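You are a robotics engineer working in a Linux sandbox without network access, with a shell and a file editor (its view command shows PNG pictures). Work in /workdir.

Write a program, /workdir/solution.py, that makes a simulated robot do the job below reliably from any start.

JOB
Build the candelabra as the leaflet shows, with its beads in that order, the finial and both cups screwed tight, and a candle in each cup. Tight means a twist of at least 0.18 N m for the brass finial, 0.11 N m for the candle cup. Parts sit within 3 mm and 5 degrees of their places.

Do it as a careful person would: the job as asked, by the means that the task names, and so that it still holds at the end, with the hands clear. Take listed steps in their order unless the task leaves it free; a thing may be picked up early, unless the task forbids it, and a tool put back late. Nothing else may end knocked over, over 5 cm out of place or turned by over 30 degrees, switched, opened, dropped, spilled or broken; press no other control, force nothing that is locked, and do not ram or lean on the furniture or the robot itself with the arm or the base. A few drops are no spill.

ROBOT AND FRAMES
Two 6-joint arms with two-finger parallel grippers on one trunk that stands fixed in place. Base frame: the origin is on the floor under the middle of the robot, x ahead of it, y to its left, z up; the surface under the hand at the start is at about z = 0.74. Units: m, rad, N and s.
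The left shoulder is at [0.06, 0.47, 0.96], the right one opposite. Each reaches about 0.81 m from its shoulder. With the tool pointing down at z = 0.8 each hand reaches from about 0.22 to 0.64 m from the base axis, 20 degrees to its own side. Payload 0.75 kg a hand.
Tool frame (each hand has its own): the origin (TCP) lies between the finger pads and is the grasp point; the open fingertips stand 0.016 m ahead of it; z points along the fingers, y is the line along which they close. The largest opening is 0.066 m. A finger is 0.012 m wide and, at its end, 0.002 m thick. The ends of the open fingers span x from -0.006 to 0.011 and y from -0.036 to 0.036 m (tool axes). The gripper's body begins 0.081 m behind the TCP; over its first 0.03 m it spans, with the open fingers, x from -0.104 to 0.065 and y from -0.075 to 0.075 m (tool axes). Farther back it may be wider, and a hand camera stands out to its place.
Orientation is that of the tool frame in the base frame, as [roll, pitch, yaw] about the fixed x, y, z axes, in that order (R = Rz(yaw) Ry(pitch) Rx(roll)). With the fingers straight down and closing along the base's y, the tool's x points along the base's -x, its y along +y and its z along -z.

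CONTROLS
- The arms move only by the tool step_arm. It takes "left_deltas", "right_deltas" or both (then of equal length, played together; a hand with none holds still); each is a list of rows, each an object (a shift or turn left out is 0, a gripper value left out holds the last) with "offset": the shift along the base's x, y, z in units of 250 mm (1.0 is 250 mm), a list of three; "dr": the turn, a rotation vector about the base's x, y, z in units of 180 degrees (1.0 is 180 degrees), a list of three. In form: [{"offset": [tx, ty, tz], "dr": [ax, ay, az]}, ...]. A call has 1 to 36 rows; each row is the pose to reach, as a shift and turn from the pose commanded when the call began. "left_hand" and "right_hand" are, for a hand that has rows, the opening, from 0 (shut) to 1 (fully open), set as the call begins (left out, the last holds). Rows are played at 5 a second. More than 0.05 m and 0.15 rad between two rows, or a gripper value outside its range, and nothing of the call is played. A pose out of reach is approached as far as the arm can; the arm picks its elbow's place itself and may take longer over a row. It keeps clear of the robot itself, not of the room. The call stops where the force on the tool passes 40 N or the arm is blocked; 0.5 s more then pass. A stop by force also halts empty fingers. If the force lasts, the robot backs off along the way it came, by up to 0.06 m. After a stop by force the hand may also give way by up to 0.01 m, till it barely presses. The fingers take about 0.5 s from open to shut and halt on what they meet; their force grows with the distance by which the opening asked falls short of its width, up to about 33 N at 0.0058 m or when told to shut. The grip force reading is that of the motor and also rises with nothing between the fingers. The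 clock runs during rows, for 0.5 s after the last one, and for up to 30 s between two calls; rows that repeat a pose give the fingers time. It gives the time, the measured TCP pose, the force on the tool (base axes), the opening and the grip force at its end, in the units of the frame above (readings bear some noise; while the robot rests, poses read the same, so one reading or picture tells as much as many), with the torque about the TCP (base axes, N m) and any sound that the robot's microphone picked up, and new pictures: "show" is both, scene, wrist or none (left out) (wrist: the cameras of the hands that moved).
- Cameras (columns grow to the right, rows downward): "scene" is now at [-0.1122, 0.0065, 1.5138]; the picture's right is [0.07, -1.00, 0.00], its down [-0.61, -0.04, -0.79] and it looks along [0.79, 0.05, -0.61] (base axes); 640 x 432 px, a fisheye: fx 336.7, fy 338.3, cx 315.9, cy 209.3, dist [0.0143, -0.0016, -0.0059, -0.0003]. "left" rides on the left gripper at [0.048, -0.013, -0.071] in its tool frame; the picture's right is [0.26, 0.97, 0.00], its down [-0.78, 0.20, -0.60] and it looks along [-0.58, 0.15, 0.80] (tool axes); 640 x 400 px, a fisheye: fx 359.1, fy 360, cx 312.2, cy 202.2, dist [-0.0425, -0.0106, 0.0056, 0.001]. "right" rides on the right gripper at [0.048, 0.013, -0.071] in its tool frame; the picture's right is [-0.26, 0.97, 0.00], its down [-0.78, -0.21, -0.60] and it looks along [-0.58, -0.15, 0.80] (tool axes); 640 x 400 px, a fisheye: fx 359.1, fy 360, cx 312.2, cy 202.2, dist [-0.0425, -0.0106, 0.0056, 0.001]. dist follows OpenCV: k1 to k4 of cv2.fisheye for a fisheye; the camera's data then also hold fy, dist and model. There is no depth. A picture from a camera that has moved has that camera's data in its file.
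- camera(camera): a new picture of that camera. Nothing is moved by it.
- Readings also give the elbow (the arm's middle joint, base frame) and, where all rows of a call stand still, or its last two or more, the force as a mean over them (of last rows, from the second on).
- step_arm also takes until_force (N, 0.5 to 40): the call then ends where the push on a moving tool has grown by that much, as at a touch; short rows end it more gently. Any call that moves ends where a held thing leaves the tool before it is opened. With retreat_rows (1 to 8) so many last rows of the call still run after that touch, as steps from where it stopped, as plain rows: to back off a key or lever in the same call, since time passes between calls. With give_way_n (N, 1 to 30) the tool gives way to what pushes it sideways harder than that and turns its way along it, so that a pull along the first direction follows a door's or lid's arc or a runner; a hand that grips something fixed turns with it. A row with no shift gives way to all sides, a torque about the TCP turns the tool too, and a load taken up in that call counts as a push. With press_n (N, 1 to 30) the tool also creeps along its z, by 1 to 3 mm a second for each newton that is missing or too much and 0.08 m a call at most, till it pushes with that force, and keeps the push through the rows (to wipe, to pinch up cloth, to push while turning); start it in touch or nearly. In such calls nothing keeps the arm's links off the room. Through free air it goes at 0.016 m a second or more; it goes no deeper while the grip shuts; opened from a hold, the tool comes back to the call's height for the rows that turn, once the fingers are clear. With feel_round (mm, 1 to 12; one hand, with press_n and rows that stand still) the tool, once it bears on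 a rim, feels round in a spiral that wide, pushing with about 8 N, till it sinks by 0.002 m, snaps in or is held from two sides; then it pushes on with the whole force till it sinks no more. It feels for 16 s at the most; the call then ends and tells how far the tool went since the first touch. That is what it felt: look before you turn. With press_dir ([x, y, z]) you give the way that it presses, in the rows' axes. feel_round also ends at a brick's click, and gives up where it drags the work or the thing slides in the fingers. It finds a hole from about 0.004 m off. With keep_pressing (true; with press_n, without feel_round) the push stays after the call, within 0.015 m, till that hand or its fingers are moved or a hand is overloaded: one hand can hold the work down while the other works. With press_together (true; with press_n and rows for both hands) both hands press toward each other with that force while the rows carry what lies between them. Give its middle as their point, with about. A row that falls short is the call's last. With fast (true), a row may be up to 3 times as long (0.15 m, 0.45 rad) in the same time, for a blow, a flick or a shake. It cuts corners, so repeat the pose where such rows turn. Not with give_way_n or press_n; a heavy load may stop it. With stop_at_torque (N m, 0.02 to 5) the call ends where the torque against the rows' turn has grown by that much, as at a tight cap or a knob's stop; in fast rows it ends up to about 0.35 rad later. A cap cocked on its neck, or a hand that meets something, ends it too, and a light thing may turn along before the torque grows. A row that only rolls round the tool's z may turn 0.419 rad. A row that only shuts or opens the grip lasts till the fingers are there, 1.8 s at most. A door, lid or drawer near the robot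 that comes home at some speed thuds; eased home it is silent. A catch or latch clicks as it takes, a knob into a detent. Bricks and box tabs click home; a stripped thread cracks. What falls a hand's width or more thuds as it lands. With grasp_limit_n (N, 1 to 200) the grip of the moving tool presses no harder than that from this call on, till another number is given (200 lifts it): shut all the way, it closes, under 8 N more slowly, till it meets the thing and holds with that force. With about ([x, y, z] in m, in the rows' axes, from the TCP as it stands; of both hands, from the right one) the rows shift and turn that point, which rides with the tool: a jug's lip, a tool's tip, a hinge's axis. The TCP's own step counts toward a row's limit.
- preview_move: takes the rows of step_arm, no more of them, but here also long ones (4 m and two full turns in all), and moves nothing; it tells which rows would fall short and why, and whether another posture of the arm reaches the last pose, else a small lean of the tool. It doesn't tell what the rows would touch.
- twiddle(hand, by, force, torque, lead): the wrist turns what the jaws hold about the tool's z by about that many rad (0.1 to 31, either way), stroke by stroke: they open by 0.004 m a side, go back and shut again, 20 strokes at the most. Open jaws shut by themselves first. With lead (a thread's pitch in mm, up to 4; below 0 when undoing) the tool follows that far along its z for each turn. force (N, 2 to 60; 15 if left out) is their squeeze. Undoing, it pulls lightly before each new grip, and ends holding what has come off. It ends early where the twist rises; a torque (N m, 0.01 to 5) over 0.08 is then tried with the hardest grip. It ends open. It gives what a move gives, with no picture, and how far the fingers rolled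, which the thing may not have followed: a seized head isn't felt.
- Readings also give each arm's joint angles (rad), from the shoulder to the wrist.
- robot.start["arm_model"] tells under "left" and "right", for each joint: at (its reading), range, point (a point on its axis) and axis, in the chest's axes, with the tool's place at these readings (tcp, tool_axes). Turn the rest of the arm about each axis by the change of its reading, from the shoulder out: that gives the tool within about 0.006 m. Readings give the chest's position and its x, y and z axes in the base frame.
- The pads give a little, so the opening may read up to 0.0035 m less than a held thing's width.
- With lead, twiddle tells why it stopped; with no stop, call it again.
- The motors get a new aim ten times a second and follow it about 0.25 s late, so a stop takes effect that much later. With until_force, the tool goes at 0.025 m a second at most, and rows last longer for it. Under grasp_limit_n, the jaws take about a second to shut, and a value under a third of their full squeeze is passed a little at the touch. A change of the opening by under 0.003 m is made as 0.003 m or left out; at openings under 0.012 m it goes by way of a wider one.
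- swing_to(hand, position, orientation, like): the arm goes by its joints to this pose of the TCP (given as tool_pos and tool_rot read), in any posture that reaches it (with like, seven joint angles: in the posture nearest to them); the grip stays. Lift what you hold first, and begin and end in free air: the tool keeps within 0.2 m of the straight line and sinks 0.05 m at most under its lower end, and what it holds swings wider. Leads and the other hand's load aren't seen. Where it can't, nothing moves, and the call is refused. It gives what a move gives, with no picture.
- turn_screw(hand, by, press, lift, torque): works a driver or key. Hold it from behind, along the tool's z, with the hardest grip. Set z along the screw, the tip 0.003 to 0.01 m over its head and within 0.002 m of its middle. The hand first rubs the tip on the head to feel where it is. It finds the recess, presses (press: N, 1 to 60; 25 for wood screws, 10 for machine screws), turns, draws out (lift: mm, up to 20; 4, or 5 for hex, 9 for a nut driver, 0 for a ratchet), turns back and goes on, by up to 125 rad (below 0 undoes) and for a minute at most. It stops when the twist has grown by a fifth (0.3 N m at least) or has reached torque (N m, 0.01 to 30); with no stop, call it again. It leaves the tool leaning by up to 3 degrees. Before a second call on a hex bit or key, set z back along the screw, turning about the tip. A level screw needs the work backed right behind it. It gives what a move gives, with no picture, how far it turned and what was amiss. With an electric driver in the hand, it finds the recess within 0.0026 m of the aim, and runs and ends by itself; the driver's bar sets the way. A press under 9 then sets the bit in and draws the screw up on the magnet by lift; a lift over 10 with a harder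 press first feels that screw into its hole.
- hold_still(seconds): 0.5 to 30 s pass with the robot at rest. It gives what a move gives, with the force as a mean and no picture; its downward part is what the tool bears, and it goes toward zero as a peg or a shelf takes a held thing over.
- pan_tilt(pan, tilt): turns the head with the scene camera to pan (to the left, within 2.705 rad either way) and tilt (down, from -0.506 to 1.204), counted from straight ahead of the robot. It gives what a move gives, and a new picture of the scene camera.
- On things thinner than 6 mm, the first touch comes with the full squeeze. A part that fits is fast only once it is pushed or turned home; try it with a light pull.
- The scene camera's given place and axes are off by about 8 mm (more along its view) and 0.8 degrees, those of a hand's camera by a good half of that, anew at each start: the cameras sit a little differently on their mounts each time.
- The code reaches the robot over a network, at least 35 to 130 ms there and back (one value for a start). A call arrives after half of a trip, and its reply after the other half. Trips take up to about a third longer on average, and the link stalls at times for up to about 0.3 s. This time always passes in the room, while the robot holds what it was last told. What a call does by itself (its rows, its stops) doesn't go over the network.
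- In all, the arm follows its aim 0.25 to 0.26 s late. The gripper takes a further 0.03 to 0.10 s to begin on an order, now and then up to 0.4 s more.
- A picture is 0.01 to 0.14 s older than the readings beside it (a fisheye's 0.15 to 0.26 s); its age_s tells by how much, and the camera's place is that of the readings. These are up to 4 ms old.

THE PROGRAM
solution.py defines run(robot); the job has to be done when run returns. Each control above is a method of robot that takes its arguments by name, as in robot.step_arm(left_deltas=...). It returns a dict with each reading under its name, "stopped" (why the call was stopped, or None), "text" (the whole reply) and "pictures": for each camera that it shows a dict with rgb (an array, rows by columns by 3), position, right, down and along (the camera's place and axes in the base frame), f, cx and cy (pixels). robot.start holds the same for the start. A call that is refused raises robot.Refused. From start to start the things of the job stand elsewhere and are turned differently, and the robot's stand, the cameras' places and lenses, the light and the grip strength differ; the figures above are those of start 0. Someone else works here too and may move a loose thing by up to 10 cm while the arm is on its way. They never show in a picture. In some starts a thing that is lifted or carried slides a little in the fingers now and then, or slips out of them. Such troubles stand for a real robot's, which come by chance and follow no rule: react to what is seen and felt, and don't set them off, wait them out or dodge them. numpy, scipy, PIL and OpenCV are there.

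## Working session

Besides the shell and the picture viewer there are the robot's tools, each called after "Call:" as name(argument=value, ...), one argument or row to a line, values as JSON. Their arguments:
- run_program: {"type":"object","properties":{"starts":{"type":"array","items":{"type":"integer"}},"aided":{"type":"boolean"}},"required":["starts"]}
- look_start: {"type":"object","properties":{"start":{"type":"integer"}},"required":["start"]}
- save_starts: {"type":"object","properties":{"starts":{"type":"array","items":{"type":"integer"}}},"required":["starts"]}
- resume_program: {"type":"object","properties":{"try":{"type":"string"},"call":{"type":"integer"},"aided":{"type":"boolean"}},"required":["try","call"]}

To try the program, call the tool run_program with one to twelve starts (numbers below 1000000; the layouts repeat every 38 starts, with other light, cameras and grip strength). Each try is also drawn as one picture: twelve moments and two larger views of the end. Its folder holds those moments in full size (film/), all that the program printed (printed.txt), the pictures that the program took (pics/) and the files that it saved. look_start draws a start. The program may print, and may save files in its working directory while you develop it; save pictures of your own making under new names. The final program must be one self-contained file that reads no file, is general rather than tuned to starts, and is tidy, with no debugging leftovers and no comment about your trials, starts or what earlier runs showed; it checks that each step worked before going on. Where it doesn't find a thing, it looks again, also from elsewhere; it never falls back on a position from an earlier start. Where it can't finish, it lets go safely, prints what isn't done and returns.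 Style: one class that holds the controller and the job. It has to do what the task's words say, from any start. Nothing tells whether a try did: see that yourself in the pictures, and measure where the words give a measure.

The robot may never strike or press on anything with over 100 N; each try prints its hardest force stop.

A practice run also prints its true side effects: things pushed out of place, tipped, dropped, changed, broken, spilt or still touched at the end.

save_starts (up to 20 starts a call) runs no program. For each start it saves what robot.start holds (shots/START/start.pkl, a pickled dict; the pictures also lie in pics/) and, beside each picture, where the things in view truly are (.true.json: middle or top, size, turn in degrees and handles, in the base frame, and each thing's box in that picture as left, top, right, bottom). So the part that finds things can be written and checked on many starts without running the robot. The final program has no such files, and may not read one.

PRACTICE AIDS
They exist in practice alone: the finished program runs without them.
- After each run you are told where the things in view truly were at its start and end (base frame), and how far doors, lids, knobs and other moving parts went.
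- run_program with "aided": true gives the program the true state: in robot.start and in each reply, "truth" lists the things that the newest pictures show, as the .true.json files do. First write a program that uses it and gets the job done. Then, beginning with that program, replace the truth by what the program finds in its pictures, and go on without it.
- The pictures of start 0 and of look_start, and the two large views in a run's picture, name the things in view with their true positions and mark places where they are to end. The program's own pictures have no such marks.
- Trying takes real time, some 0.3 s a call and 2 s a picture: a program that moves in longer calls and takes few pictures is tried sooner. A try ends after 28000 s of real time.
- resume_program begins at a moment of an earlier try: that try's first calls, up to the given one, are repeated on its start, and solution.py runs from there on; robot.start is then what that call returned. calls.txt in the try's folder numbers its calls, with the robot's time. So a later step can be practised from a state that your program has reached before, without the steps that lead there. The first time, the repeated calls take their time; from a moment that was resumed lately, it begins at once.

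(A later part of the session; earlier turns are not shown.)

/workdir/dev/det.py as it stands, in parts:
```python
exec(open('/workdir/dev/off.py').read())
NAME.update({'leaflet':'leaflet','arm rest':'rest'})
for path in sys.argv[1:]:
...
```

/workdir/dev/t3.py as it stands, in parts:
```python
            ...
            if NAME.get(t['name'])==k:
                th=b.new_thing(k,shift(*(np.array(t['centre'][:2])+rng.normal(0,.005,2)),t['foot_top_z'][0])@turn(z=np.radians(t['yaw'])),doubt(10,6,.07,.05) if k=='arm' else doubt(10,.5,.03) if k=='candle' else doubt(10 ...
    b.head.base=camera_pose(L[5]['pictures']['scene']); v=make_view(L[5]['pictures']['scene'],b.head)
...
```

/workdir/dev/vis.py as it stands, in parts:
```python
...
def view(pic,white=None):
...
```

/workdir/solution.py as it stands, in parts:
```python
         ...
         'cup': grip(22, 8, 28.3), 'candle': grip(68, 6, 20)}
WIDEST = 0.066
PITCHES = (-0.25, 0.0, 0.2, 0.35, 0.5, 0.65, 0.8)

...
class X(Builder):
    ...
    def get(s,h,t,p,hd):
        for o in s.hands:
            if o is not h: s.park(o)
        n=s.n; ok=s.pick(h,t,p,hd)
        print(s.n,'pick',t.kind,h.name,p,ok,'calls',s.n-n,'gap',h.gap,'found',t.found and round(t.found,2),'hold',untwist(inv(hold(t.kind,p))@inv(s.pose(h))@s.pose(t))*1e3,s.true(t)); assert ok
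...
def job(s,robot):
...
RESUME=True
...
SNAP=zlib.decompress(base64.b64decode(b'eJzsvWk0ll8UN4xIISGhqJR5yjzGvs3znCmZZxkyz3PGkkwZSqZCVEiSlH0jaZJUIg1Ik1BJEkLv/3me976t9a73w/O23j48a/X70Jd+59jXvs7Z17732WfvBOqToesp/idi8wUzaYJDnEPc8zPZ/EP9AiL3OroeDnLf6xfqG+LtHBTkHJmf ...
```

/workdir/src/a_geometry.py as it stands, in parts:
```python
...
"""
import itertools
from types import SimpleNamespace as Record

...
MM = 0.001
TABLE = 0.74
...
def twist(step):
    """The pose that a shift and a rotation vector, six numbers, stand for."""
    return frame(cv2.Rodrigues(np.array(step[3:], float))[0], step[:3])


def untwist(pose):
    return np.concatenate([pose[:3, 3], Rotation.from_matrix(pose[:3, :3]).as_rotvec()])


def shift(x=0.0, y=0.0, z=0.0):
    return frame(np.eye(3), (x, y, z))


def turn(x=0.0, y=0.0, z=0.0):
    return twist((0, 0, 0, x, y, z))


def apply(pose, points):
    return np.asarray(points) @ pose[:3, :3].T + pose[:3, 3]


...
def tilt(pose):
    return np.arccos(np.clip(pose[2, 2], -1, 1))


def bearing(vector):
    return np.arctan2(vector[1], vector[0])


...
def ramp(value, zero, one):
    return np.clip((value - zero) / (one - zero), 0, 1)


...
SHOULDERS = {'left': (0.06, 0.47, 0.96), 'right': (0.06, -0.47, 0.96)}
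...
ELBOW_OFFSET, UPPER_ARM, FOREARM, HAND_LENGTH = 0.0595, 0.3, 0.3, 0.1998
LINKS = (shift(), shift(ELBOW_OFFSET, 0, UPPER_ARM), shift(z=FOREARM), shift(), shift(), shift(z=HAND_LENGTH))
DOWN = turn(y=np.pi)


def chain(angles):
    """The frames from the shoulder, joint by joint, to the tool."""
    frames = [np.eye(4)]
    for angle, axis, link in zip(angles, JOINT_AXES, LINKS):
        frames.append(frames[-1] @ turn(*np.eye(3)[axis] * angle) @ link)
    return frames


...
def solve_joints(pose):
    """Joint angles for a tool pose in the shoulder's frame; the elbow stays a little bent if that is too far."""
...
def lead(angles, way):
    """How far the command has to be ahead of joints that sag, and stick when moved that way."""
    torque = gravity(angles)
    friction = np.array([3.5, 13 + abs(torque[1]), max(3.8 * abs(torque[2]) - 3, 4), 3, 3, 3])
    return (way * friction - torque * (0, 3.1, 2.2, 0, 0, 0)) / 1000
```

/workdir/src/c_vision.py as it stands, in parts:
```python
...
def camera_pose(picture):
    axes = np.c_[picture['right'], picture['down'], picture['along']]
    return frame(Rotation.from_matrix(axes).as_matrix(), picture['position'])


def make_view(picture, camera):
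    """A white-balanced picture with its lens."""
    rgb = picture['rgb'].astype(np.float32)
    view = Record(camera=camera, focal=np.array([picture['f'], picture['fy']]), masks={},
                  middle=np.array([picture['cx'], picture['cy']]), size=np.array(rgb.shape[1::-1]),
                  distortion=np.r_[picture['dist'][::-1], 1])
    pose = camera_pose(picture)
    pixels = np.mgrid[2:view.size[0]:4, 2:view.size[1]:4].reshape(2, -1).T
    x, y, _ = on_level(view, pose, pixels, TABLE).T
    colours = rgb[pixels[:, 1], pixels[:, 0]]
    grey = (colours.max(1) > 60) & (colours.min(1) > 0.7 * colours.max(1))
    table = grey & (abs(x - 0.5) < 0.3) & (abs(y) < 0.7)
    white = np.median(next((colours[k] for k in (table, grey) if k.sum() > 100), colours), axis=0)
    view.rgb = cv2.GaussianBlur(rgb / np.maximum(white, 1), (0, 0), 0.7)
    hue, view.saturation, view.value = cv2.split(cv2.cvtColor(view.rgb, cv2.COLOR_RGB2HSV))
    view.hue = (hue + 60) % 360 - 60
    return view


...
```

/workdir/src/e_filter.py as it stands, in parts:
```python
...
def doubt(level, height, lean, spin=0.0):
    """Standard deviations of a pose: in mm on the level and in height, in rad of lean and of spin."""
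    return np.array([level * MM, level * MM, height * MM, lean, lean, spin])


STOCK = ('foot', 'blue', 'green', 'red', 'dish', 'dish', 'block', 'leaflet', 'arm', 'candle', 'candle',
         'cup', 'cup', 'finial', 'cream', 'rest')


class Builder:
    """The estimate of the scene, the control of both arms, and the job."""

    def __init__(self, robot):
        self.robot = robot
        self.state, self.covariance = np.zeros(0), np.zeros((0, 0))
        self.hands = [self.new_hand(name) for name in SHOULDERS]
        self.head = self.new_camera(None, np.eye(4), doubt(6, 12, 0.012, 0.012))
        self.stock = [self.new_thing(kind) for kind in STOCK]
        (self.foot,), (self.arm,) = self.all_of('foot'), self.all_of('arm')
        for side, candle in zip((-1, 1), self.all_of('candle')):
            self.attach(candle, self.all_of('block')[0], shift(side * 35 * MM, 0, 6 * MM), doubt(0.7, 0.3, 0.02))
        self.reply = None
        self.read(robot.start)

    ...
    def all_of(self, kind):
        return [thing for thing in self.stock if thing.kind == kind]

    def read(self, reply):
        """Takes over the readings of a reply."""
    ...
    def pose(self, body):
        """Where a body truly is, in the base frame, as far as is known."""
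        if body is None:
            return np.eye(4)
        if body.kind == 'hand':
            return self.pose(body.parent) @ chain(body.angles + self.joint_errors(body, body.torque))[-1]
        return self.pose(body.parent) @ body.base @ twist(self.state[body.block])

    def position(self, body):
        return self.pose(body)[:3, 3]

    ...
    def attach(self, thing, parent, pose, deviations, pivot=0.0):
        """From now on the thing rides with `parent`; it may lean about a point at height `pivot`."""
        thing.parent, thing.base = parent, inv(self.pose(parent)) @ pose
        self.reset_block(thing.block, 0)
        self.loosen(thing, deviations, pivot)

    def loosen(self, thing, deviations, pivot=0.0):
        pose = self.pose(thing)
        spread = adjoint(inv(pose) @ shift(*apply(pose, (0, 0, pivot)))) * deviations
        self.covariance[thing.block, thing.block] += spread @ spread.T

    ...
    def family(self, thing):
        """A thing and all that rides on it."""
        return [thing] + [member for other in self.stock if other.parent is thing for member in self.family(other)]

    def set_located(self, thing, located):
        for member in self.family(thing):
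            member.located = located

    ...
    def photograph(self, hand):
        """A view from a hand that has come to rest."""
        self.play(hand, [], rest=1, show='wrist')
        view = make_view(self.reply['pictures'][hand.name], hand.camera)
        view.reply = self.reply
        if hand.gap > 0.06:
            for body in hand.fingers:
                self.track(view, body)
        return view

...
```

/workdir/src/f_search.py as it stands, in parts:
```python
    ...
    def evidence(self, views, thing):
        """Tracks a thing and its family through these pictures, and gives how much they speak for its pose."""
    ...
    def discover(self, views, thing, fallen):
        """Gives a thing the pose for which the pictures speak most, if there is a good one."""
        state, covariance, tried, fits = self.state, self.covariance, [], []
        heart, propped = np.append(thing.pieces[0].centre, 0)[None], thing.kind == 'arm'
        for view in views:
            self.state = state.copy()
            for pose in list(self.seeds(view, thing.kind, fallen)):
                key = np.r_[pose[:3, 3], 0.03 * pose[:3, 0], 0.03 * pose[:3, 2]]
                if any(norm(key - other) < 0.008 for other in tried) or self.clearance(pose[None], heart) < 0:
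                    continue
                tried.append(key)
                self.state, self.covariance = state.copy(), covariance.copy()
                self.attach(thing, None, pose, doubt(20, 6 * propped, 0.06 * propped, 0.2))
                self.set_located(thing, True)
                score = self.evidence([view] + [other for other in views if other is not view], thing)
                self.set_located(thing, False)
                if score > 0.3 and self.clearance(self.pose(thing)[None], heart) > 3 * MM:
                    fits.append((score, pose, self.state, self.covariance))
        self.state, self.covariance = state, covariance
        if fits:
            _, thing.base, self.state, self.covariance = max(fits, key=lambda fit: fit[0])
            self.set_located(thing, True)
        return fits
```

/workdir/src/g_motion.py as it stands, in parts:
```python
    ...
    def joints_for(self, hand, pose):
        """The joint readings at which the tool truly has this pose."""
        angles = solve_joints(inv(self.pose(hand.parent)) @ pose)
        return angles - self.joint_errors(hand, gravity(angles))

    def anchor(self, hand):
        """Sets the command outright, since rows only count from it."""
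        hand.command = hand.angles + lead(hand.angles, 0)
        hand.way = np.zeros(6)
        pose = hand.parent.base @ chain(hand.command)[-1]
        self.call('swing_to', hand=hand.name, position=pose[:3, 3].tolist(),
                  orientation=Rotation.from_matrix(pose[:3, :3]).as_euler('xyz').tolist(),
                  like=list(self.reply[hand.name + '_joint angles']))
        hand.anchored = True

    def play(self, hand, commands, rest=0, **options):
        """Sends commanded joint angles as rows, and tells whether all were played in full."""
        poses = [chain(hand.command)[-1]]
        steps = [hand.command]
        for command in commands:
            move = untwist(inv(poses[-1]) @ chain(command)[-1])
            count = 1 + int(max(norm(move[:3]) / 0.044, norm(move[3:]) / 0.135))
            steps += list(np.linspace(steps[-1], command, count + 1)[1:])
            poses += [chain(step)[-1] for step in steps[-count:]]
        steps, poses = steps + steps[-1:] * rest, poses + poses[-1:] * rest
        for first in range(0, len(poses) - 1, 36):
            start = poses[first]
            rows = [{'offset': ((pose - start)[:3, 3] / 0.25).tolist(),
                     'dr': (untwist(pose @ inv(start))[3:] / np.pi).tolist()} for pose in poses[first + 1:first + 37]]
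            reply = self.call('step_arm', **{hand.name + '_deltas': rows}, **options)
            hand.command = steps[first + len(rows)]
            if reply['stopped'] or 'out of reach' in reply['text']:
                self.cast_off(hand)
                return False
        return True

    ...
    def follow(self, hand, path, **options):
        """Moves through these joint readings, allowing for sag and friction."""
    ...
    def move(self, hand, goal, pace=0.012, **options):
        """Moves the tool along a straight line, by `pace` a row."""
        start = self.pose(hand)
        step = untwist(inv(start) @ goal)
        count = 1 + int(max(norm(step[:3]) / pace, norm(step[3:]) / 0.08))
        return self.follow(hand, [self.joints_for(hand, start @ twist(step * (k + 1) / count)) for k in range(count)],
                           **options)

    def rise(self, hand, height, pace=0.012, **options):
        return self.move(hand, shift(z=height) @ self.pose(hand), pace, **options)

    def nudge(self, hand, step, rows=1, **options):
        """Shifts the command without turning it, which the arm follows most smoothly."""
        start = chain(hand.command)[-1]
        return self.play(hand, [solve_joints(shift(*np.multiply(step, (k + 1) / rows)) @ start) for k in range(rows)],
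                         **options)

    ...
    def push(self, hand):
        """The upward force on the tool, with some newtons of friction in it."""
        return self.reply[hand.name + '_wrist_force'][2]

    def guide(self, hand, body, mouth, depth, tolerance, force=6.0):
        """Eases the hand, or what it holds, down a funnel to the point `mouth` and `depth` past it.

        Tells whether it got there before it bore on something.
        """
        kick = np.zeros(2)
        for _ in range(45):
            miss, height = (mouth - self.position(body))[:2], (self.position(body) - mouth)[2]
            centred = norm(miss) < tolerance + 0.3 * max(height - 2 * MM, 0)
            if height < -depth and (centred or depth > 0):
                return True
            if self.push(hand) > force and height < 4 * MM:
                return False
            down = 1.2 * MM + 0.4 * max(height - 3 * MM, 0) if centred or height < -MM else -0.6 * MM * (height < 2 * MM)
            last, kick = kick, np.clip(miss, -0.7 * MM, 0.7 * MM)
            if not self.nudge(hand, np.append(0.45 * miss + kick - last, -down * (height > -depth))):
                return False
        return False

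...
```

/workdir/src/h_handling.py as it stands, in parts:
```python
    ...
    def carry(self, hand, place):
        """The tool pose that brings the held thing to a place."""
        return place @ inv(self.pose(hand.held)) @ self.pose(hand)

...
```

View /workdir/view/a.png

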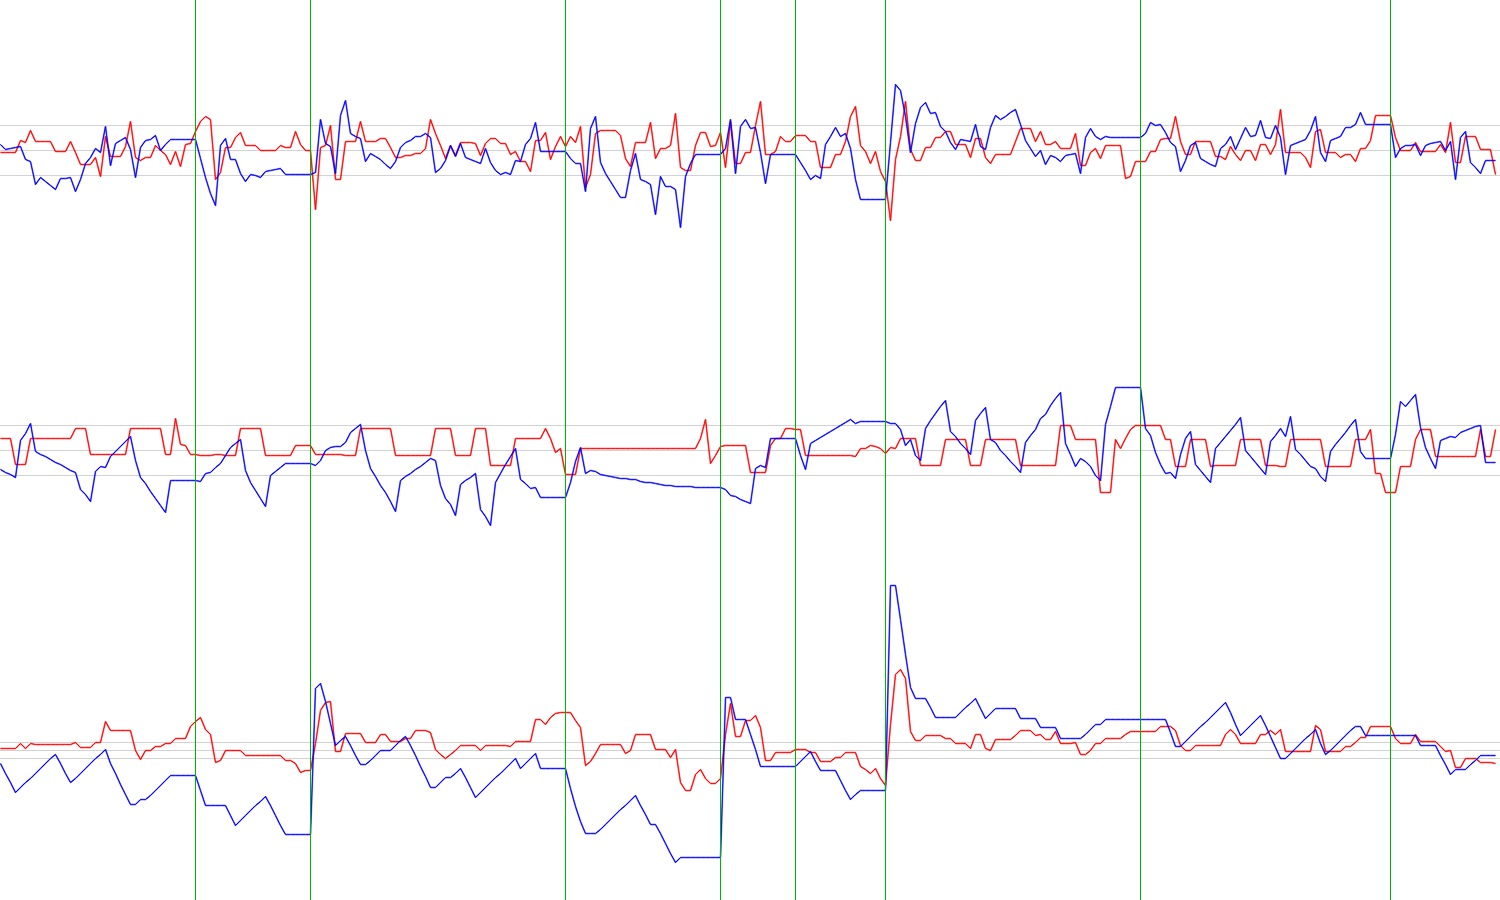

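```bash
cd /workdir && cat > src/d_grips.py <<'E'
# ---------------------------------------------------------------- grips and seats (in mm)

def grip(height, depth, width, steepest, spare=16):
    """The pads meet a part `height` above its bottom and `depth` ahead of the TCP, and open by `spare`.

    The tool may be pitched by up to `steepest` while it mounts the part.
    """
    return Record(height=height * MM, depth=depth * MM, width=width * MM, steepest=steepest,
                  opening=min(width + spare, 66) * MM)


def seat(kind, parent, x, height, mouth):
    """A part ends at `height` on its parent, and first meets the rod, stud or cup at `mouth`."""
    return Record(kind=kind, parent=parent, place=shift(x * MM, 0, height * MM), depth=(mouth - height) * MM)


GRIPS = {'foot': grip(82, 6, 9, 0.8, 24), 'blue': grip(15, 10, 52.5, 0.5), 'cream': grip(8.5, 11, 42.5, 0.5),
         'green': grip(19, 9, 38.5, 0.35), 'red': grip(12, 10, 32.3, 0.5), 'arm': grip(5, 13, 29.5, 0.5),
         'finial': grip(10, 9, 25.3, 0), 'dish': grip(11, 9, 54.5, 0.5), 'cup': grip(22, 8, 28.7, 0),
         'candle': grip(68, 6, 20, 0.65)}
SEATS = ([seat(kind, 'foot', 0, height, 157) for kind, height in
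          (('blue', 28), ('cream', 58), ('green', 74), ('arm', 112), ('red', 120), ('finial', 144))]
         + [seat(kind, 'arm', x, height, mouth) for kind, height, mouth in
            (('dish', 8, 21), ('cup', 12, 21), ('candle', 27, 46)) for x in (-85, 85)])
TIGHT = {'finial': 0.18, 'cup': 0.11}
WIDEST = 0.066
PITCHES = (-0.25, 0.0, 0.2, 0.35, 0.5, 0.65, 0.8)


def hold(kind, pitch):
    """The pose, in the tool's frame, of an upright part that is gripped with the tool pitched outward."""
    return (shift(2.5 * MM * (kind not in TIGHT), 0, GRIPS[kind].depth)
            @ DOWN @ turn(y=pitch) @ shift(z=-GRIPS[kind].height))


def spins(kind, place):
    """The angles about a part's own axis from which it can be gripped."""
    if tilt(place) > 1:
        return np.array([bearing(-place[2])])
    if kind == 'arm':
        return np.add.outer((0, np.pi), (0, -0.25, 0.25, -0.5, 0.5)).ravel()
    return np.arange(24) * np.pi / 12


def gripper_balls(opening):
    """Balls (x, y, z, radius) in the tool's frame: six for the fingertips, then fingers, body, cameras and wrist."""
    half = opening / MM / 2
    one = [(-1, 1, 15, 1), (8, 1, 15, 1), (3, 2, 11, 3), (-3, 5, 2, 4), (8, 5, 2, 4), (-5, 8, -12, 6),
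           (8, 8, -12, 6), (-9, 13, -28, 9), (9, 13, -28, 9), (-8, 16, -46, 13), (8, 16, -46, 13),
           (-12, 16, -68, 14), (12, 16, -68, 14)]
    balls = [(x, side * (half + y), z, r) for x, y, z, r in one for side in (-1, 1)]
    balls += [(x, y, -95, 14) for x in (-24, -8, 8, 24) for y in np.linspace(-64, 64, 9)]
    balls += [(52, y, -78, 15) for y in (-14, 14)]
    balls += [(x, y, z, 17) for x in (-50, -70, -88) for y in (-10, 10) for z in (-98, -125, -150)]
    balls += [(0, 0, z, 38) for z in (-135, -170, -200)]
    return np.array(balls) * MM


def placed(poses, balls):
    """The balls as they lie for each of several poses."""
    centres = (poses[:, None, :3, :3] @ balls[:, :3, None])[..., 0] + poses[:, None, :3, 3]
    return np.dstack([centres, np.broadcast_to(balls[:, 3], centres.shape[:2])])


E
python - <<'E'
p='/workdir/src/a_geometry.py'; s=open(p).read()
s=s.replace("DOWN = turn(y=np.pi)\n","DOWN = turn(y=np.pi)\nPLATFORM_FRONT, PLATFORM_TOP = 0.184, 0.818\nROLL_LIMIT, ROLL_FRICTION = 2.85, 0.04\n")
open(p,'w').write(s)

p='/workdir/src/f_search.py'; s=open(p).read()
s=s.replace("self.clearance(pose[None], heart) < 0","self.clearance(placed(pose[None], heart)) < 0").replace("self.clearance(self.pose(thing)[None], heart)","self.clearance(placed(self.pose(thing)[None], heart))")
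s=s.replace("        return fits\n",'''
    def gather_views(self):
        """Pictures of the whole table from the head and both hands, each time from other places."""
        for hand in self.hands:
            self.park(hand)
        picture = self.call('pan_tilt', pan=0, tilt=0.8)['pictures']['scene']
        self.head.base = camera_pose(picture)
        views = [make_view(picture, self.head, self.reply)]
        change = np.sin(2.1 * self.surveys)
        for hand in self.hands:
            side = np.sign(SHOULDERS[hand.name][1])
            for x, y, z, heading, pitch in LOOKOUTS:
                goal = (shift(x, side * (y + 0.05 * abs(change)), z) @ turn(z=side * heading + 0.5 * change)
                        @ turn(y=-pitch) @ DOWN)
                if self.clearance(self.arm_balls(hand, goal[None], gripper_balls(WIDEST))) > 0.025:
                    self.travel(hand, goal, opening=WIDEST)
                    views.append(self.photograph(hand))
            self.park(hand)
        return views

    def survey(self, suspect=None):
        """Looks over the whole table and finds whatever is not where it was thought to be."""
        views, latest = self.gather_views(), self.reply
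        for thing in self.things:
            if (thing.parent is None or thing is suspect) and self.evidence(views, thing) < 0:
                self.lose(thing)
        for thing in self.stock:
            if thing.parent is None and not thing.located:
                self.discover(views, thing, self.surveys > 0)
        self.surveys += 1
        self.read(latest)

    def lose(self, thing):
        thing.parent = None
        self.set_located(thing, False)

    def locate(self, things):
        for _ in range(3):
            if not all(thing.located for thing in things):
                self.survey()
        for thing in things:
            if not thing.located:
                raise RuntimeError(f'the {NAMES[thing.kind]} is nowhere to be seen')
''')
open(p,'w').write(s)

p='/workdir/src/c_vision.py'; s=open(p).read()
s=s.replace('''def make_view(picture, camera):
    """A white-balanced picture with its lens."""''','''def make_view(picture, camera, reply=None):
    """A white-balanced picture with its lens and the readings that came with it."""''').replace("view = Record(camera=camera, focal","view = Record(camera=camera, reply=reply, focal")
open(p,'w').write(s)

p='/workdir/src/e_filter.py'; s=open(p).read()
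s=s.replace("""hand.camera)
        view.reply = self.reply
""","""hand.camera, self.reply)
""")
s=s.replace("""'finial', 'cream', 'rest')
""","""'finial', 'cream', 'rest')
NAMES = {kind: kind + ' bead' * (kind in ('blue', 'cream', 'green', 'red')) for kind in STOCK}
# From where the left hand looks over the table: x, y, z, heading and pitch. The right hand mirrors them.
LOOKOUTS = ((0.3, 0.42, 1.05, 0, 0), (0.3, 0.14, 1.03, 0, -0.1), (0.42, 0.15, 1.0, 1.3, 0),
            (0.36, 0.2, 0.97, -0.8, 0.4), (0.5, 0.2, 1.02, -1.6, 0), (0.52, 0.42, 1.02, -1.2, 0))
""")
s=s.replace("        self.reply = None\n","        self.reply, self.surveys, self.reserved = None, 0, np.zeros((0, 2))\n        self.open_seats = list(SEATS)\n")
open(p,'w').write(s)

p='/workdir/src/g_motion.py'; s=open(p).read()
s=s[:s.index("    def guide(self")]
s=s.replace("""        self.call('swing_to', hand=hand.name, position=pose[:3, 3].tolist(),
                  orientation=Rotation.from_matrix(pose[:3, :3]).as_euler('xyz').tolist(),
                  like=list(self.reply[hand.name + '_joint angles']))
        hand.anchored = True
""","""        with contextlib.suppress(self.robot.Refused):
            self.call('swing_to', hand=hand.name, position=pose[:3, 3].tolist(),
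                      orientation=Rotation.from_matrix(pose[:3, :3]).as_euler('xyz').tolist(),
                      like=list(self.reply[hand.name + '_joint angles']))
            hand.anchored = True
""")
s=s.replace('''rest=0, **options):
        """Sends commanded joint angles as rows, and tells whether all were played in full."""
''','''rest=0, opening=None, **options):
        """Sends commanded joint angles as rows, and tells whether all were played in full."""
        if opening is not None:
            options[hand.name + '_hand'] = min(opening / WIDEST, 1.0)
''')
s+='''    def guide(self, hand, body, mouth, depth, tolerance):
        """Eases the hand, or what it holds, down a funnel to the point `mouth` and `depth` past it.

        It ends early where the hand bears on something.
        """
        kick = np.zeros(2)
        for count in range(60):
            miss, height = (mouth - self.position(body))[:2], (self.position(body) - mouth)[2]
            centred = norm(miss) < tolerance * (1 + count / 25) + 0.3 * max(height - 2 * MM, 0)
            if (height < -depth and (centred or depth > 0)) or self.push(hand) > 6 + 6 * (height > 4 * MM):
                return
            free = max(height - 3 * MM, min(-height - 8 * MM, height + depth - 3 * MM), 0)
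            down = 1.2 * MM + 0.4 * free if centred or height < -MM else -0.6 * MM * (height < 2 * MM)
            last, kick = kick, np.clip(miss, -0.7 * MM, 0.7 * MM)
            if not self.nudge(hand, np.append(0.45 * miss + kick - last, -down * (height > -depth))):
                return

    def shut(self, hand):
        self.play(hand, [], rest=3, opening=0)

    def open(self, hand, opening):
        """Takes the push off the arm and opens the fingers."""
        hand.way = np.zeros(6)
        self.play(hand, [hand.angles + lead(hand.angles, 0)])
        self.play(hand, [], rest=2, opening=opening)

    def travel(self, hand, goal, **options):
        """Goes to a pose through the air, high enough to clear whatever lies on the way."""
        if not hand.anchored:
            self.anchor(hand)
        shoulder = self.pose(hand.parent)
        ends = [solve_joints(inv(shoulder) @ pose) for pose in (self.pose(hand), goal)]
        count = 2 + int(norm((ends[1] - ends[0]) * (0.6, 0.4, 0.3, 0.2, 0.2, 0.15)) / 0.02)
        poses = np.array([shoulder @ chain(angles)[-1] for angles in np.linspace(*ends, count)])
        poses[:, 2, 3] = np.linspace(poses[0, 2, 3], poses[-1, 2, 3], count)
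        balls = gripper_balls(hand.gap if hand.held else WIDEST)
        if hand.held:
            load = inv(self.pose(hand)) @ self.pose(hand.held)
            balls = np.vstack([balls] + [np.append(apply(load, p.centre), p.radius) for p in hand.held.pieces])
        balls, lifts = self.arm_balls(hand, poses, balls), np.arange(0, 0.3, 0.015)
        room = np.array([np.minimum(self.clearance(balls + (0, 0, lift, 0), hand.held),
                                    self.platform_room(balls + (0, 0, lift, 0))) for lift in lifts])
        needed = ((room < np.minimum(0.025, room.max(0))) * (lifts[:, None] + 0.015)).max(0)
        needed[[0, -1]] = 0
        heights = maximum_filter1d(poses[:, 2, 3] + needed, 3)
        if needed.any():
            poses[:, 2, 3] = np.minimum(np.maximum.accumulate(heights), np.maximum.accumulate(heights[::-1])[::-1])
        corners = [self.pose(hand), *poses, goal]
        steps = [untwist(inv(a) @ b) for a, b in zip(corners, corners[1:])]
        length = np.cumsum([0] + [max(norm(s[:3]) / 0.035, norm(s[3:]) / 0.12) + 1e-6 for s in steps])
        marks = np.interp(np.linspace(0, length[-1], 2 + int(length[-1]))[1:-1], length, np.arange(len(length)))
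        path = [corners[int(mark)] @ twist(steps[int(mark)] * (mark % 1)) for mark in marks] + [goal]
        return self.follow(hand, [self.joints_for(hand, pose) for pose in path], **options)

    def park(self, hand):
        side = np.sign(SHOULDERS[hand.name][1])
        goal = shift(0.3, 0.56 * side, 1.05) @ turn(z=0.36 * side) @ DOWN
        if norm(self.position(hand) - goal[:3, 3]) > 0.05:
            self.travel(hand, goal)
'''
open(p,'w').write(s)
p='/workdir/src/a_geometry.py'; s=open(p).read()
s=s.replace("import itertools\n","import contextlib\nimport itertools\n")
open(p,'w').write(s)
E
rm src/h_handling.py
cat > src/h_planning.py <<'E'

    # ------------------------------------------------------------ planning

    def distance(self, thing, points, horizon):
        """How far each point is from a thing at the least; infinite for some beyond the horizon."""
        local = apply(inv(self.pose(thing)), points)
        distance = np.full(local.shape[:-1], np.inf)
        for piece in thing.pieces:
            near = np.square(local - piece.centre).sum(-1) < (piece.radius + horizon) ** 2
            if piece.faces is not None and near.any():
                outside = (local[near] @ piece.faces[:, :3].T + piece.faces[:, 3]).max(1)
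                distance[near] = np.minimum(distance[near], outside)
        return distance

    def clearance(self, balls, ignored=None):
        """For each row of balls: their least distance from all things, up to 3 cm."""
        gaps = [(self.distance(thing, balls[..., :3], balls[..., 3] + 0.03) - balls[..., 3]).min(1)
                for thing in self.things if thing is not ignored]
        return np.min(gaps + [np.full(len(balls), 0.03)], axis=0)

    @staticmethod
    def platform_room(balls):
        beyond = np.maximum(balls[..., ::2] - (PLATFORM_FRONT, PLATFORM_TOP), 0)
        return (norm(beyond, axis=2) - balls[..., 3]).min(1)

    def arm_balls(self, hand, poses, balls):
        """The tool's balls at each pose, and those of the forearm."""
        shoulder = self.pose(hand.parent)
        wrists = np.array([shoulder @ chain(solve_joints(pose)[:3])[-1] for pose in inv(shoulder) @ poses])
        forearm = np.array([(0, 0, -back, 0.035) for back in np.linspace(0.05, FOREARM, 6)])
        return np.hstack([placed(poses, balls), placed(wrists, forearm)])

    def strain(self, hand, pose):
        """How awkward a tool pose is for an arm: 0 at ease, infinite out of reach."""
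        angles = solve_joints(inv(self.pose(hand.parent)) @ pose) - self.state[hand.block]
        _, _, elbow, forearm, wrist, roll = angles
        if not (0.62 < elbow < 2.8 and abs(forearm) < 1.5 and 0.25 < wrist < 2.1 and abs(roll) < 2.7):
            return np.inf
        cost = 2 * ramp(elbow, 1.0, 0.62) ** 2 + ramp(wrist, 0.7, 0.3) ** 2 + 0.4 * abs(forearm) + 0.2 * abs(roll)
        if pose[0, 3] < PLATFORM_FRONT + 0.15:
            room = self.platform_room(placed((hand.parent.base @ chain(angles)[-1])[None], OPEN_GRIPPER))[0]
            cost += 3 * ramp(room, 0.025, 0) ** 2 if room > 0 else np.inf
        return cost

    def costs(self, hand, thing, poses, lift):
        """How hard it is to have the hand on a thing at each of these poses, and to come from `lift` above."""
        cost = np.array([max(self.strain(hand, pose), self.strain(hand, shift(z=lift) @ pose)) for pose in poses])
        within = np.isfinite(cost)
        if within.any():
            balls = self.arm_balls(hand, poses[within], gripper_balls(GRIPS[thing.kind].opening))
            tips, body = self.clearance(balls[:, :6], thing), balls[:, 6:]
            room = np.min([self.clearance(body + (0, 0, z, 0), thing) for z in (0, lift / 2)], axis=0)
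            room = np.minimum(room, (balls[:, 18:, 2] - balls[:, 18:, 3]).min(1) - TABLE)
            cost[within] += np.where(room > MM, 3 * ramp(room, 0.015, 0) ** 2 + 2 * ramp(tips, 4 * MM, -2 * MM), np.inf)
        return cost

    def ways(self, hand, thing, place, lift, pitches=PITCHES):
        """The best (cost, spin) for each pitch at which the hand can hold the thing at a place."""
        best, angles = {}, spins(thing.kind, place)
        for pitch in pitches:
            if norm((place[:3, 3] - SHOULDERS[hand.name])[:2]) < 0.62 + HAND_LENGTH * (abs(pitch) + tilt(place)):
                poses = np.array([place @ turn(z=angle) for angle in angles]) @ inv(hold(thing.kind, pitch))
                cost = self.costs(hand, thing, poses, lift) + 0.6 * abs(pitch)
                cost += 1.5 * abs(np.sin(angles)) * (thing.kind == 'arm')
                if np.isfinite(cost.min()):
                    best[pitch] = cost.min(), angles[cost.argmin()]
        return best

    def aim(self, hand, place, lift):
        """The turn about a place's axis with which the held thing is brought there most easily, if there is one."""
        count = 2 if hand.held.kind == 'arm' else 36
        turns = np.array([turn(z=2 * np.pi * k / count) for k in range(count)])
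        cost = self.costs(hand, hand.held, self.carry(hand, place @ turns), lift)
        return turns[cost.argmin()] if np.isfinite(cost.min()) else None

    def free_spots(self, thing):
        """Places on the table where a thing can be stood with room for the fingers."""
        spots = np.array([shift(x, y, TABLE) for x in np.arange(0.28, 0.56, 0.03) for y in np.arange(-0.42, 0.43, 0.03)])
        balls = placed(spots, np.array([np.append(piece.centre, piece.radius) for piece in thing.pieces]))
        apart = norm(balls[:, :, None, :2] - self.reserved, axis=3).min((1, 2), initial=1)
        return spots[(self.clearance(balls, thing) > 0.022) & (apart > 0.115)]

    def route(self, thing, target, direct=True):
        """The best next move of a thing toward a target: (cost, hand, pitch, spin, spot on the way or None)."""
        gentle = [pitch for pitch in PITCHES if abs(pitch) <= GRIPS[thing.kind].steepest]
        picks = [(hand, self.ways(hand, thing, self.pose(thing), 0.05)) for hand in self.hands]
        ends = [(hand, self.ways(hand, thing, target, 0.025, gentle)) for hand in self.hands]
        moves = [(pick[pitch][0] + end[pitch][0], hand, pitch, pick[pitch][1], None)
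                 for (hand, pick), (_, end) in zip(picks, ends) for pitch in pick if pitch in end and direct]
        if min((move[0] for move in moves), default=np.inf) > 3:
            for spot in self.free_spots(thing):
                onward = min((cost + end[pitch][0] for hand, end in ends
                              for pitch, (cost, _) in self.ways(hand, thing, spot, 0.05, end).items()), default=20)
                onward += 2.5 + norm(spot[:3, 3] - self.position(thing))
                if onward < min((move[0] for move in moves), default=np.inf):
                    moves += [(pick[pitch][0] + cost + onward, hand, pitch, pick[pitch][1], spot) for hand, pick in picks
                              for pitch, (cost, _) in self.ways(hand, thing, spot, 0.05, pick).items()]
        return min(moves, key=lambda move: move[0], default=(np.inf, None, None, None, None))

    def choose_site(self, sites):
        """The pose of the foot, its x along the candelabra's arm, that makes the rest of the job easiest."""
        start, yaws = self.position(self.foot), np.arange(18) * np.pi / 18
        sites = np.c_[sites, np.full(len(sites), TABLE)]
        path = start + np.linspace(0, 1, 10)[:, None] * (sites - start)[:, None] + (0, 0, 0.008)
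        span = sites[:, None, None] + np.array([apply(turn(z=yaw), SPAN) for yaw in yaws])
        shoulders = np.array(list(SHOULDERS.values()))[:, :2]
        reach = norm(span[..., None, :2] - shoulders, axis=-1)
        nearest, slide = reach.min(-1)[..., ::2], norm(sites - start, axis=1)[:, None]
        cost = (2 * ramp(nearest, 0.46, 0.55) ** 2 + 500 * np.maximum(nearest - 0.55, 0)).sum(-1)
        cost += 0.5 * (slide > 0.005) + 4 * slide + 20 * ramp(span[..., 0].min(-1), 0.28, 0.24)
        for thing in self.things:
            if thing in self.family(self.foot):
                continue
            crossed = (self.distance(thing, path, 0.08).min(1)[:, None] < 0.075) & (slide > 0.005)
            if thing.kind in GRIPS:
                length = 0.575 + HAND_LENGTH * np.sin(GRIPS[thing.kind].steepest)
                at_hand = norm(self.position(thing)[:2] - shoulders, axis=1) < length
                cost += 0.5 * ~(at_hand & (reach[:, :, 2] < length - 0.03)).any(-1)
            if thing.kind in GRIPS and thing.parent is None:
                covered = norm((span - self.position(thing))[..., :2], axis=-1).min(-1) < 0.105
                cost += (2.0 if thing is self.arm else 0.7) * (crossed | covered & (thing.kind in AFTER_ARM))
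            else:
                room = np.min([self.distance(thing, span + (0, 0, z), 0.15) for z in (0.09, 0.25)], axis=(0, 3))
                cost += 100 * crossed + 10 * ramp(room, 0.14, 0.07) ** 2
        site, yaw = np.unravel_index(cost.argmin(), cost.shape)
        return shift(*sites[site]) @ turn(z=yaws[yaw])
E
python - <<'E'
p='/workdir/src/d_grips.py'; s=open(p).read()
s=s.replace("WIDEST = 0.066\n","AFTER_ARM = ('red', 'finial', 'dish', 'cup', 'candle')\nSPAN = np.linspace((-85 * MM, 0, 0), (85 * MM, 0, 0), 5)\nWIDEST = 0.066\n")
s=s.replace("def placed(","OPEN_GRIPPER = gripper_balls(WIDEST)\n\n\ndef placed(")
open(p,'w').write(s)
E
cat > src/i_handling.py <<'E'

    # ------------------------------------------------------------ handling

    @staticmethod
    def missing(thing):
        """Whether the last picture should have shown a thing, but did not."""
        return thing.found is not None and thing.found < 0.33

    def holding(self, hand):
        """Tells whether the held thing is still in the fingers, and counts it as lost if it is not."""
        if hand.held and hand.gap < 0.6 * GRIPS[hand.held.kind].width:
            self.lose(hand.held)
            hand.held = None
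            self.rise(hand, 0.05)
        return hand.held is not None

    def carry(self, hand, place):
        """The tool pose that brings the held thing to a place."""
        return place @ inv(self.pose(hand.held)) @ self.pose(hand)

    def grasp(self, hand, thing, pitch, spin):
        """Shuts the fingers on a thing, and tells whether they met it."""
        part = GRIPS[thing.kind]

        def goal(height):
            return shift(z=height) @ self.pose(thing) @ turn(z=spin) @ inv(hold(thing.kind, pitch))

        for other in self.hands:
            if other is not hand:
                self.park(other)
        self.travel(hand, goal(0.12 if thing is self.foot else 0.065), opening=part.opening)
        self.look(hand)
        if not self.missing(thing):
            self.move(hand, goal(0.024))
            self.look(hand)
        if not self.missing(thing):
            self.guide(hand, hand, goal(MM)[:3, 3], 0, (0.7 if thing.kind in TIGHT else 1.0) * MM)
            self.shut(hand)
            if abs(hand.gap - part.width) < 3.5 * MM:
                held = inv(self.pose(hand)) @ self.pose(thing)
                held[1, 3] -= apply(held, (0, 0, part.height))[1]
                self.attach(thing, hand, self.pose(hand) @ held, doubt(1, 1, 0.03, 0.03), part.height)
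                hand.held = thing
                return True
            self.open(hand, part.opening)
        self.move(hand, goal(0.12))
        self.survey(thing)
        return False

    def pick(self, hand, thing, pitch, spin):
        """Grips a thing and lifts it, and tells whether it is in the hand."""
        if self.grasp(hand, thing, pitch, spin):
            self.rise(hand, 0.045, 0.008)
        if self.holding(hand):
            self.look(hand)
        return self.holding(hand)

    def let_go(self, hand, parent, pose, deviations):
        thing, hand.held = hand.held, None
        self.open(hand, GRIPS[thing.kind].opening)
        self.attach(thing, parent, pose, deviations)

    def put_down(self, hand, spot=None):
        """Stands the held thing on the table, at this spot or else at the nearest free one."""
        thing = hand.held
        spots = sorted(self.free_spots(thing), key=lambda free: norm(free[:3, 3] - self.position(thing)))
        turns = ((place, self.aim(hand, place, 0.04)) for place in [spot] * (spot is not None) + spots)
        place = next((place @ spin for place, spin in turns if spin is not None), None)
        if place is None:
            raise RuntimeError(f'there is no room to put the {NAMES[thing.kind]} down')
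        self.travel(hand, self.carry(hand, shift(z=0.04) @ place))
        if self.holding(hand):
            self.look(hand)
            self.move(hand, self.carry(hand, shift(z=0.018) @ place))
            self.guide(hand, thing, place[:3, 3], 3 * MM, 4 * MM)
        if self.holding(hand):
            place[:2, 3] = self.position(thing)[:2]
            self.let_go(hand, None, place, doubt(3, 0, 0, 0.05))
            self.rise(hand, 0.06)

    def slide(self, site):
        """Pulls the foot over the table by its rod, since it is too heavy to lift."""
        foot, grips = self.foot, []
        for hand in self.hands:
            here, there = (self.ways(hand, foot, place, 0.09) for place in (self.pose(foot), site))
            grips += [(here[pitch][0] + there[pitch][0], hand, pitch, here[pitch][1]) for pitch in here if pitch in there]
        if not grips:
            raise RuntimeError('the foot is out of reach')
        _, hand, pitch, spin = min(grips, key=lambda option: option[0])
        if not self.grasp(hand, foot, pitch, spin):
            return
        for _ in range(30):
            miss = (site[:3, 3] - self.position(foot))[:2]
            step = np.append(miss * min(1, 0.025 / norm(miss)), (self.push(hand) + 3) / 2000)
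            if norm(miss) < 5 * MM or not self.nudge(hand, step, 4):
                break
        place = shift(*self.position(foot)[:2], TABLE) @ turn(z=bearing(self.pose(foot)[:3, 0]))
        self.let_go(hand, None, place, doubt(6, 0, 0, 0.05))
        self.rise(hand, 0.11)
        self.look(hand)

    def insert(self, hand, seat, parent, spin):
        """Brings the held thing from above onto its rod or stud, or into its cup; tells whether it went in."""
        thing = hand.held

        def mouth(height):
            return self.pose(parent) @ seat.place @ shift(z=seat.depth + height) @ spin

        self.travel(hand, self.carry(hand, mouth(0.035)))
        for attempt in range(8):
            if not self.holding(hand):
                return False
            self.look(hand)
            if self.missing(thing) or self.missing(parent) or self.crooked(hand):
                return False
            self.move(hand, self.carry(hand, mouth(0.02)), 0.005)
            self.guide(hand, thing, mouth(9 * MM)[:3, 3], 0, 3 * MM)
            self.look(hand)
            depths = np.arange(0, seat.depth + 3 * MM, MM)
            poses = self.carry(hand, np.array([mouth(-depth) for depth in depths]))
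            room = self.clearance(placed(poses, gripper_balls(hand.gap)[26:]), thing)
            depth = depths[np.minimum.accumulate(room) > 7 * MM].max(initial=12 * MM)
            aside = apply(turn(z=2.4 * attempt), (0.9 * MM * np.sqrt(max(attempt - 1, 0)), 0, 0))
            self.guide(hand, thing, mouth(0)[:3, 3] + aside, depth, 0.6 * MM)
            sunk = mouth(0)[2, 3] - self.position(thing)[2]
            self.loosen(self.foot, doubt(0.7, 0, 0, 0.01))
            if hand.gap > 0.6 * GRIPS[thing.kind].width and sunk > (2.6 if thing.kind in TIGHT else 8) * MM:
                return True
            self.rise(hand, 0.03)
        return False

    def crooked(self, hand):
        """Whether a part that has to be screwed sits too far off the tool's axis."""
        held = inv(self.pose(hand)) @ self.pose(hand.held)
        return hand.held.kind in TIGHT and (norm(held[:2, 3]) > 3 * MM or norm(held[:2, 2]) > 0.09)

    def regrip(self, hand, thing, roll):
        """With open fingers round a part on its thread: rolls back, centres on the part and shuts on it."""
        part = GRIPS[thing.kind]
        self.loosen(self.foot, doubt(1, 0, 0, 0.02))
        self.loosen(thing, doubt(0, 0.8, 0))
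        self.roll(hand, roll - hand.command[5])
        self.look(hand)
        if self.missing(thing):
            return False
        goal = apply(self.pose(thing), (0, 0, part.height + part.depth))
        if self.position(hand)[2] < goal[2] - 3 * MM:
            self.rise(hand, goal[2] - self.position(hand)[2])
        self.guide(hand, hand, goal, 0, 0.8 * MM)
        self.shut(hand)
        return abs(hand.gap - part.width) < 3 * MM

    def screw(self, hand, seat, parent):
        """Runs the held part down its thread stroke by stroke, and tells whether it came home."""
        thing, start = hand.held, self.pose(parent) @ seat.place @ shift(z=seat.depth - 5 * MM)
        free = self.roll(hand, ROLL_LIMIT - hand.command[5], stop_at_torque=0.07)
        self.let_go(hand, parent, start, doubt(0.3, 1.5, 0.005))
        for _ in range(18):
            if not self.regrip(hand, thing, -ROLL_LIMIT * free):
                break
            if not free and self.off_seat(thing, seat) < 2 * MM:
                return True
            free = self.roll(hand, ROLL_LIMIT - hand.command[5], stop_at_torque=0.07) if free else self.roll(hand, -2)
            self.open(hand, GRIPS[thing.kind].opening)
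        return False

    def tighten(self, hand, thing):
        """Twists a gripped, snug part in small steps until the torque is safely enough; gives what it reached."""
        reached = 0
        for attempt in range(3):
            if attempt and not self.regrip(hand, thing, 0):
                break
            torques = [0, 0]
            while len(torques) < 10 and reached < TIGHT[thing.kind] + 0.03:
                self.roll(hand, 0.07)
                torques.append(self.reply[hand.name + '_torque'][2] - ROLL_FRICTION)
                reached = max(reached, np.mean(torques[-3:]))
            self.open(hand, GRIPS[thing.kind].opening)
            if reached >= TIGHT[thing.kind] + 0.03:
                break
        return reached

    def off_seat(self, thing, seat):
        return norm(self.position(thing) - (self.pose(thing.parent) @ seat.place)[:3, 3])

    def mount(self, hand, seat, parent, heading):
        """Puts the held thing on its seat, and tells whether it is seen to sit there."""
        thing = hand.held
        spin = self.aim(hand, self.pose(parent) @ seat.place @ shift(z=seat.depth) @ heading, 0.02)
        if spin is None or not self.insert(hand, seat, parent, heading @ spin):
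            moved = self.missing(parent)
            if hand.held:
                self.put_down(hand)
            if moved:
                self.survey()
            return False
        if thing.kind in TIGHT:
            if self.screw(hand, seat, parent):
                thing.torque = self.tighten(hand, thing)
            else:
                self.open(hand, GRIPS[thing.kind].opening)
            self.rise(hand, 0.05)
        else:
            top = (self.pose(parent) @ seat.place)[2, 3] + seat.depth
            self.let_go(hand, parent, self.pose(parent) @ seat.place @ heading @ spin, doubt(1, 2, 0.015, 0.05))
            self.rise(hand, max(top + 0.045 - self.position(hand)[2], 0.065 if thing.kind == 'candle' else 0.04))
        self.look(hand)
        if self.missing(thing):
            self.survey(thing)
        return thing.parent is parent
E
cat > src/j_job.py <<'E'

    # ------------------------------------------------------------ the job

    def target(self, seat, site):
        """Where a part meets its seat if the foot has this pose, or the arm where that is on."""
        if seat.parent == 'arm':
            site = self.pose(self.arm) if self.arm.parent is self.foot else site @ SEATS[3].place
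        return site @ seat.place @ shift(z=seat.depth)

    def clear_away(self, site, in_the_way):
        """Stands the loose parts for which `in_the_way` holds elsewhere, handy for their turn."""
        for _ in range(12):
            thing = next((thing for thing in self.things if thing.kind in GRIPS and thing.parent is None
                          and thing is not self.foot and in_the_way(thing)), None)
            if thing is None:
                return
            seat = next(seat for seat in SEATS if seat.kind == thing.kind)
            _, hand, pitch, spin, spot = self.route(thing, self.target(seat, site), direct=False)
            if hand is None:
                break
            if self.pick(hand, thing, pitch, spin):
                self.put_down(hand, spot)
            self.locate([thing])
        raise RuntimeError('a part cannot be moved out of the way')

    def set_up(self):
        """Gets the foot to a site where a hand can stand upright over the rod and both studs."""
        grid = np.mgrid[0.29:0.56:0.015, -0.33:0.34:0.015].reshape(2, -1).T
        for _ in range(4):
            self.locate([self.foot])
            start = self.position(self.foot)
            site = self.choose_site(np.vstack([start[:2], grid]))
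            if norm(site[:3, 3] - start) > 0.005:
                path = np.linspace(start, site[:3, 3], 10) + (0, 0, 0.008)
                self.reserved = np.vstack([path, apply(site, SPAN)])[:, :2]
                self.clear_away(site, lambda thing: self.distance(thing, path, 0.08).min() < 0.075)
                if norm(self.position(self.foot) - start) < 0.015:
                    self.slide(site)
            if norm(site[:3, 3] - self.position(self.foot)) < 0.015:
                return
        raise RuntimeError('the foot cannot be brought within reach')

    def fill(self, seats):
        """Mounts a part on one of these like seats, and gives that seat."""
        parent = self.all_of(seats[0].parent)[0]
        for _ in range(10):
            loose = [thing for thing in self.all_of(seats[0].kind) if thing.parent is not parent]
            self.locate([self.foot] + loose)
            if self.arm.parent is self.foot:
                site = shift(z=-SEATS[3].place[2, 3]) @ self.pose(self.arm)
            else:
                site = self.choose_site(self.position(self.foot)[None, :2])
            self.reserved = apply(site, SPAN)[:, :2]
            if seats[0].kind == 'arm':
                self.clear_away(site, lambda thing: thing.kind in AFTER_ARM
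                                and norm(self.position(thing)[:2] - self.reserved, axis=1).min() < 0.1)
            options = [(self.route(thing, self.target(seat, site)), thing, seat) for thing in loose for seat in seats]
            (_, hand, pitch, spin, spot), thing, seat = min(options, key=lambda option: option[0][0])
            if hand is None:
                raise RuntimeError(f'the {NAMES[thing.kind]} is out of reach')
            if not self.pick(hand, thing, pitch, spin):
                continue
            if spot is not None:
                self.put_down(hand, spot)
            elif self.mount(hand, seat, parent, turn(z=bearing(site[:3, 0]) - bearing(self.pose(parent)[:3, 0]))):
                return seat
        raise RuntimeError(f'the {NAMES[seats[0].kind]} does not go on')

    def build(self):
        self.locate([thing for thing in self.stock if thing.kind in GRIPS])
        self.set_up()
        while self.open_seats:
            filled = self.fill([seat for seat in self.open_seats if seat.kind == self.open_seats[0].kind])
            self.open_seats = [seat for seat in self.open_seats if seat is not filled]
        for hand in self.hands:
            self.park(hand)
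E
cat > dev/exp_head.py <<'E'

import pickle,time,traceback
np.set_printoptions(precision=1,suppress=True,linewidth=200)
NAME={'candelabra foot':'foot','blue clay bead':'blue','cream clay bead':'cream','green clay bead':'green','red clay bead':'red','candelabra arm':'arm','drip dish':'dish','beeswax candle':'candle','brass finial':'finial','candle cup':'cup','candle block':'block','arm rest':'rest'}
LOG=[]; LINES=[]; T0=time.time()
def say(s,*a): LINES.append(f"{getattr(s,'n',0):4d} "+' '.join(str(round(float(x),2)) if isinstance(x,(float,np.floating)) else str(x) for x in a))
class X(Builder):
    n=0; snaps=0
    def call(s,control,**k):
        s.n+=1
        try: r=Builder.call(s,control,**k)
        except s.robot.Refused as e: say(s,'REFUSED',control,str(e)[:150]); raise
        r['call']=(control,k); LOG.append(r); r['n']=s.n; r['tag']=[f.name for f in traceback.extract_stack()][-8:-1]
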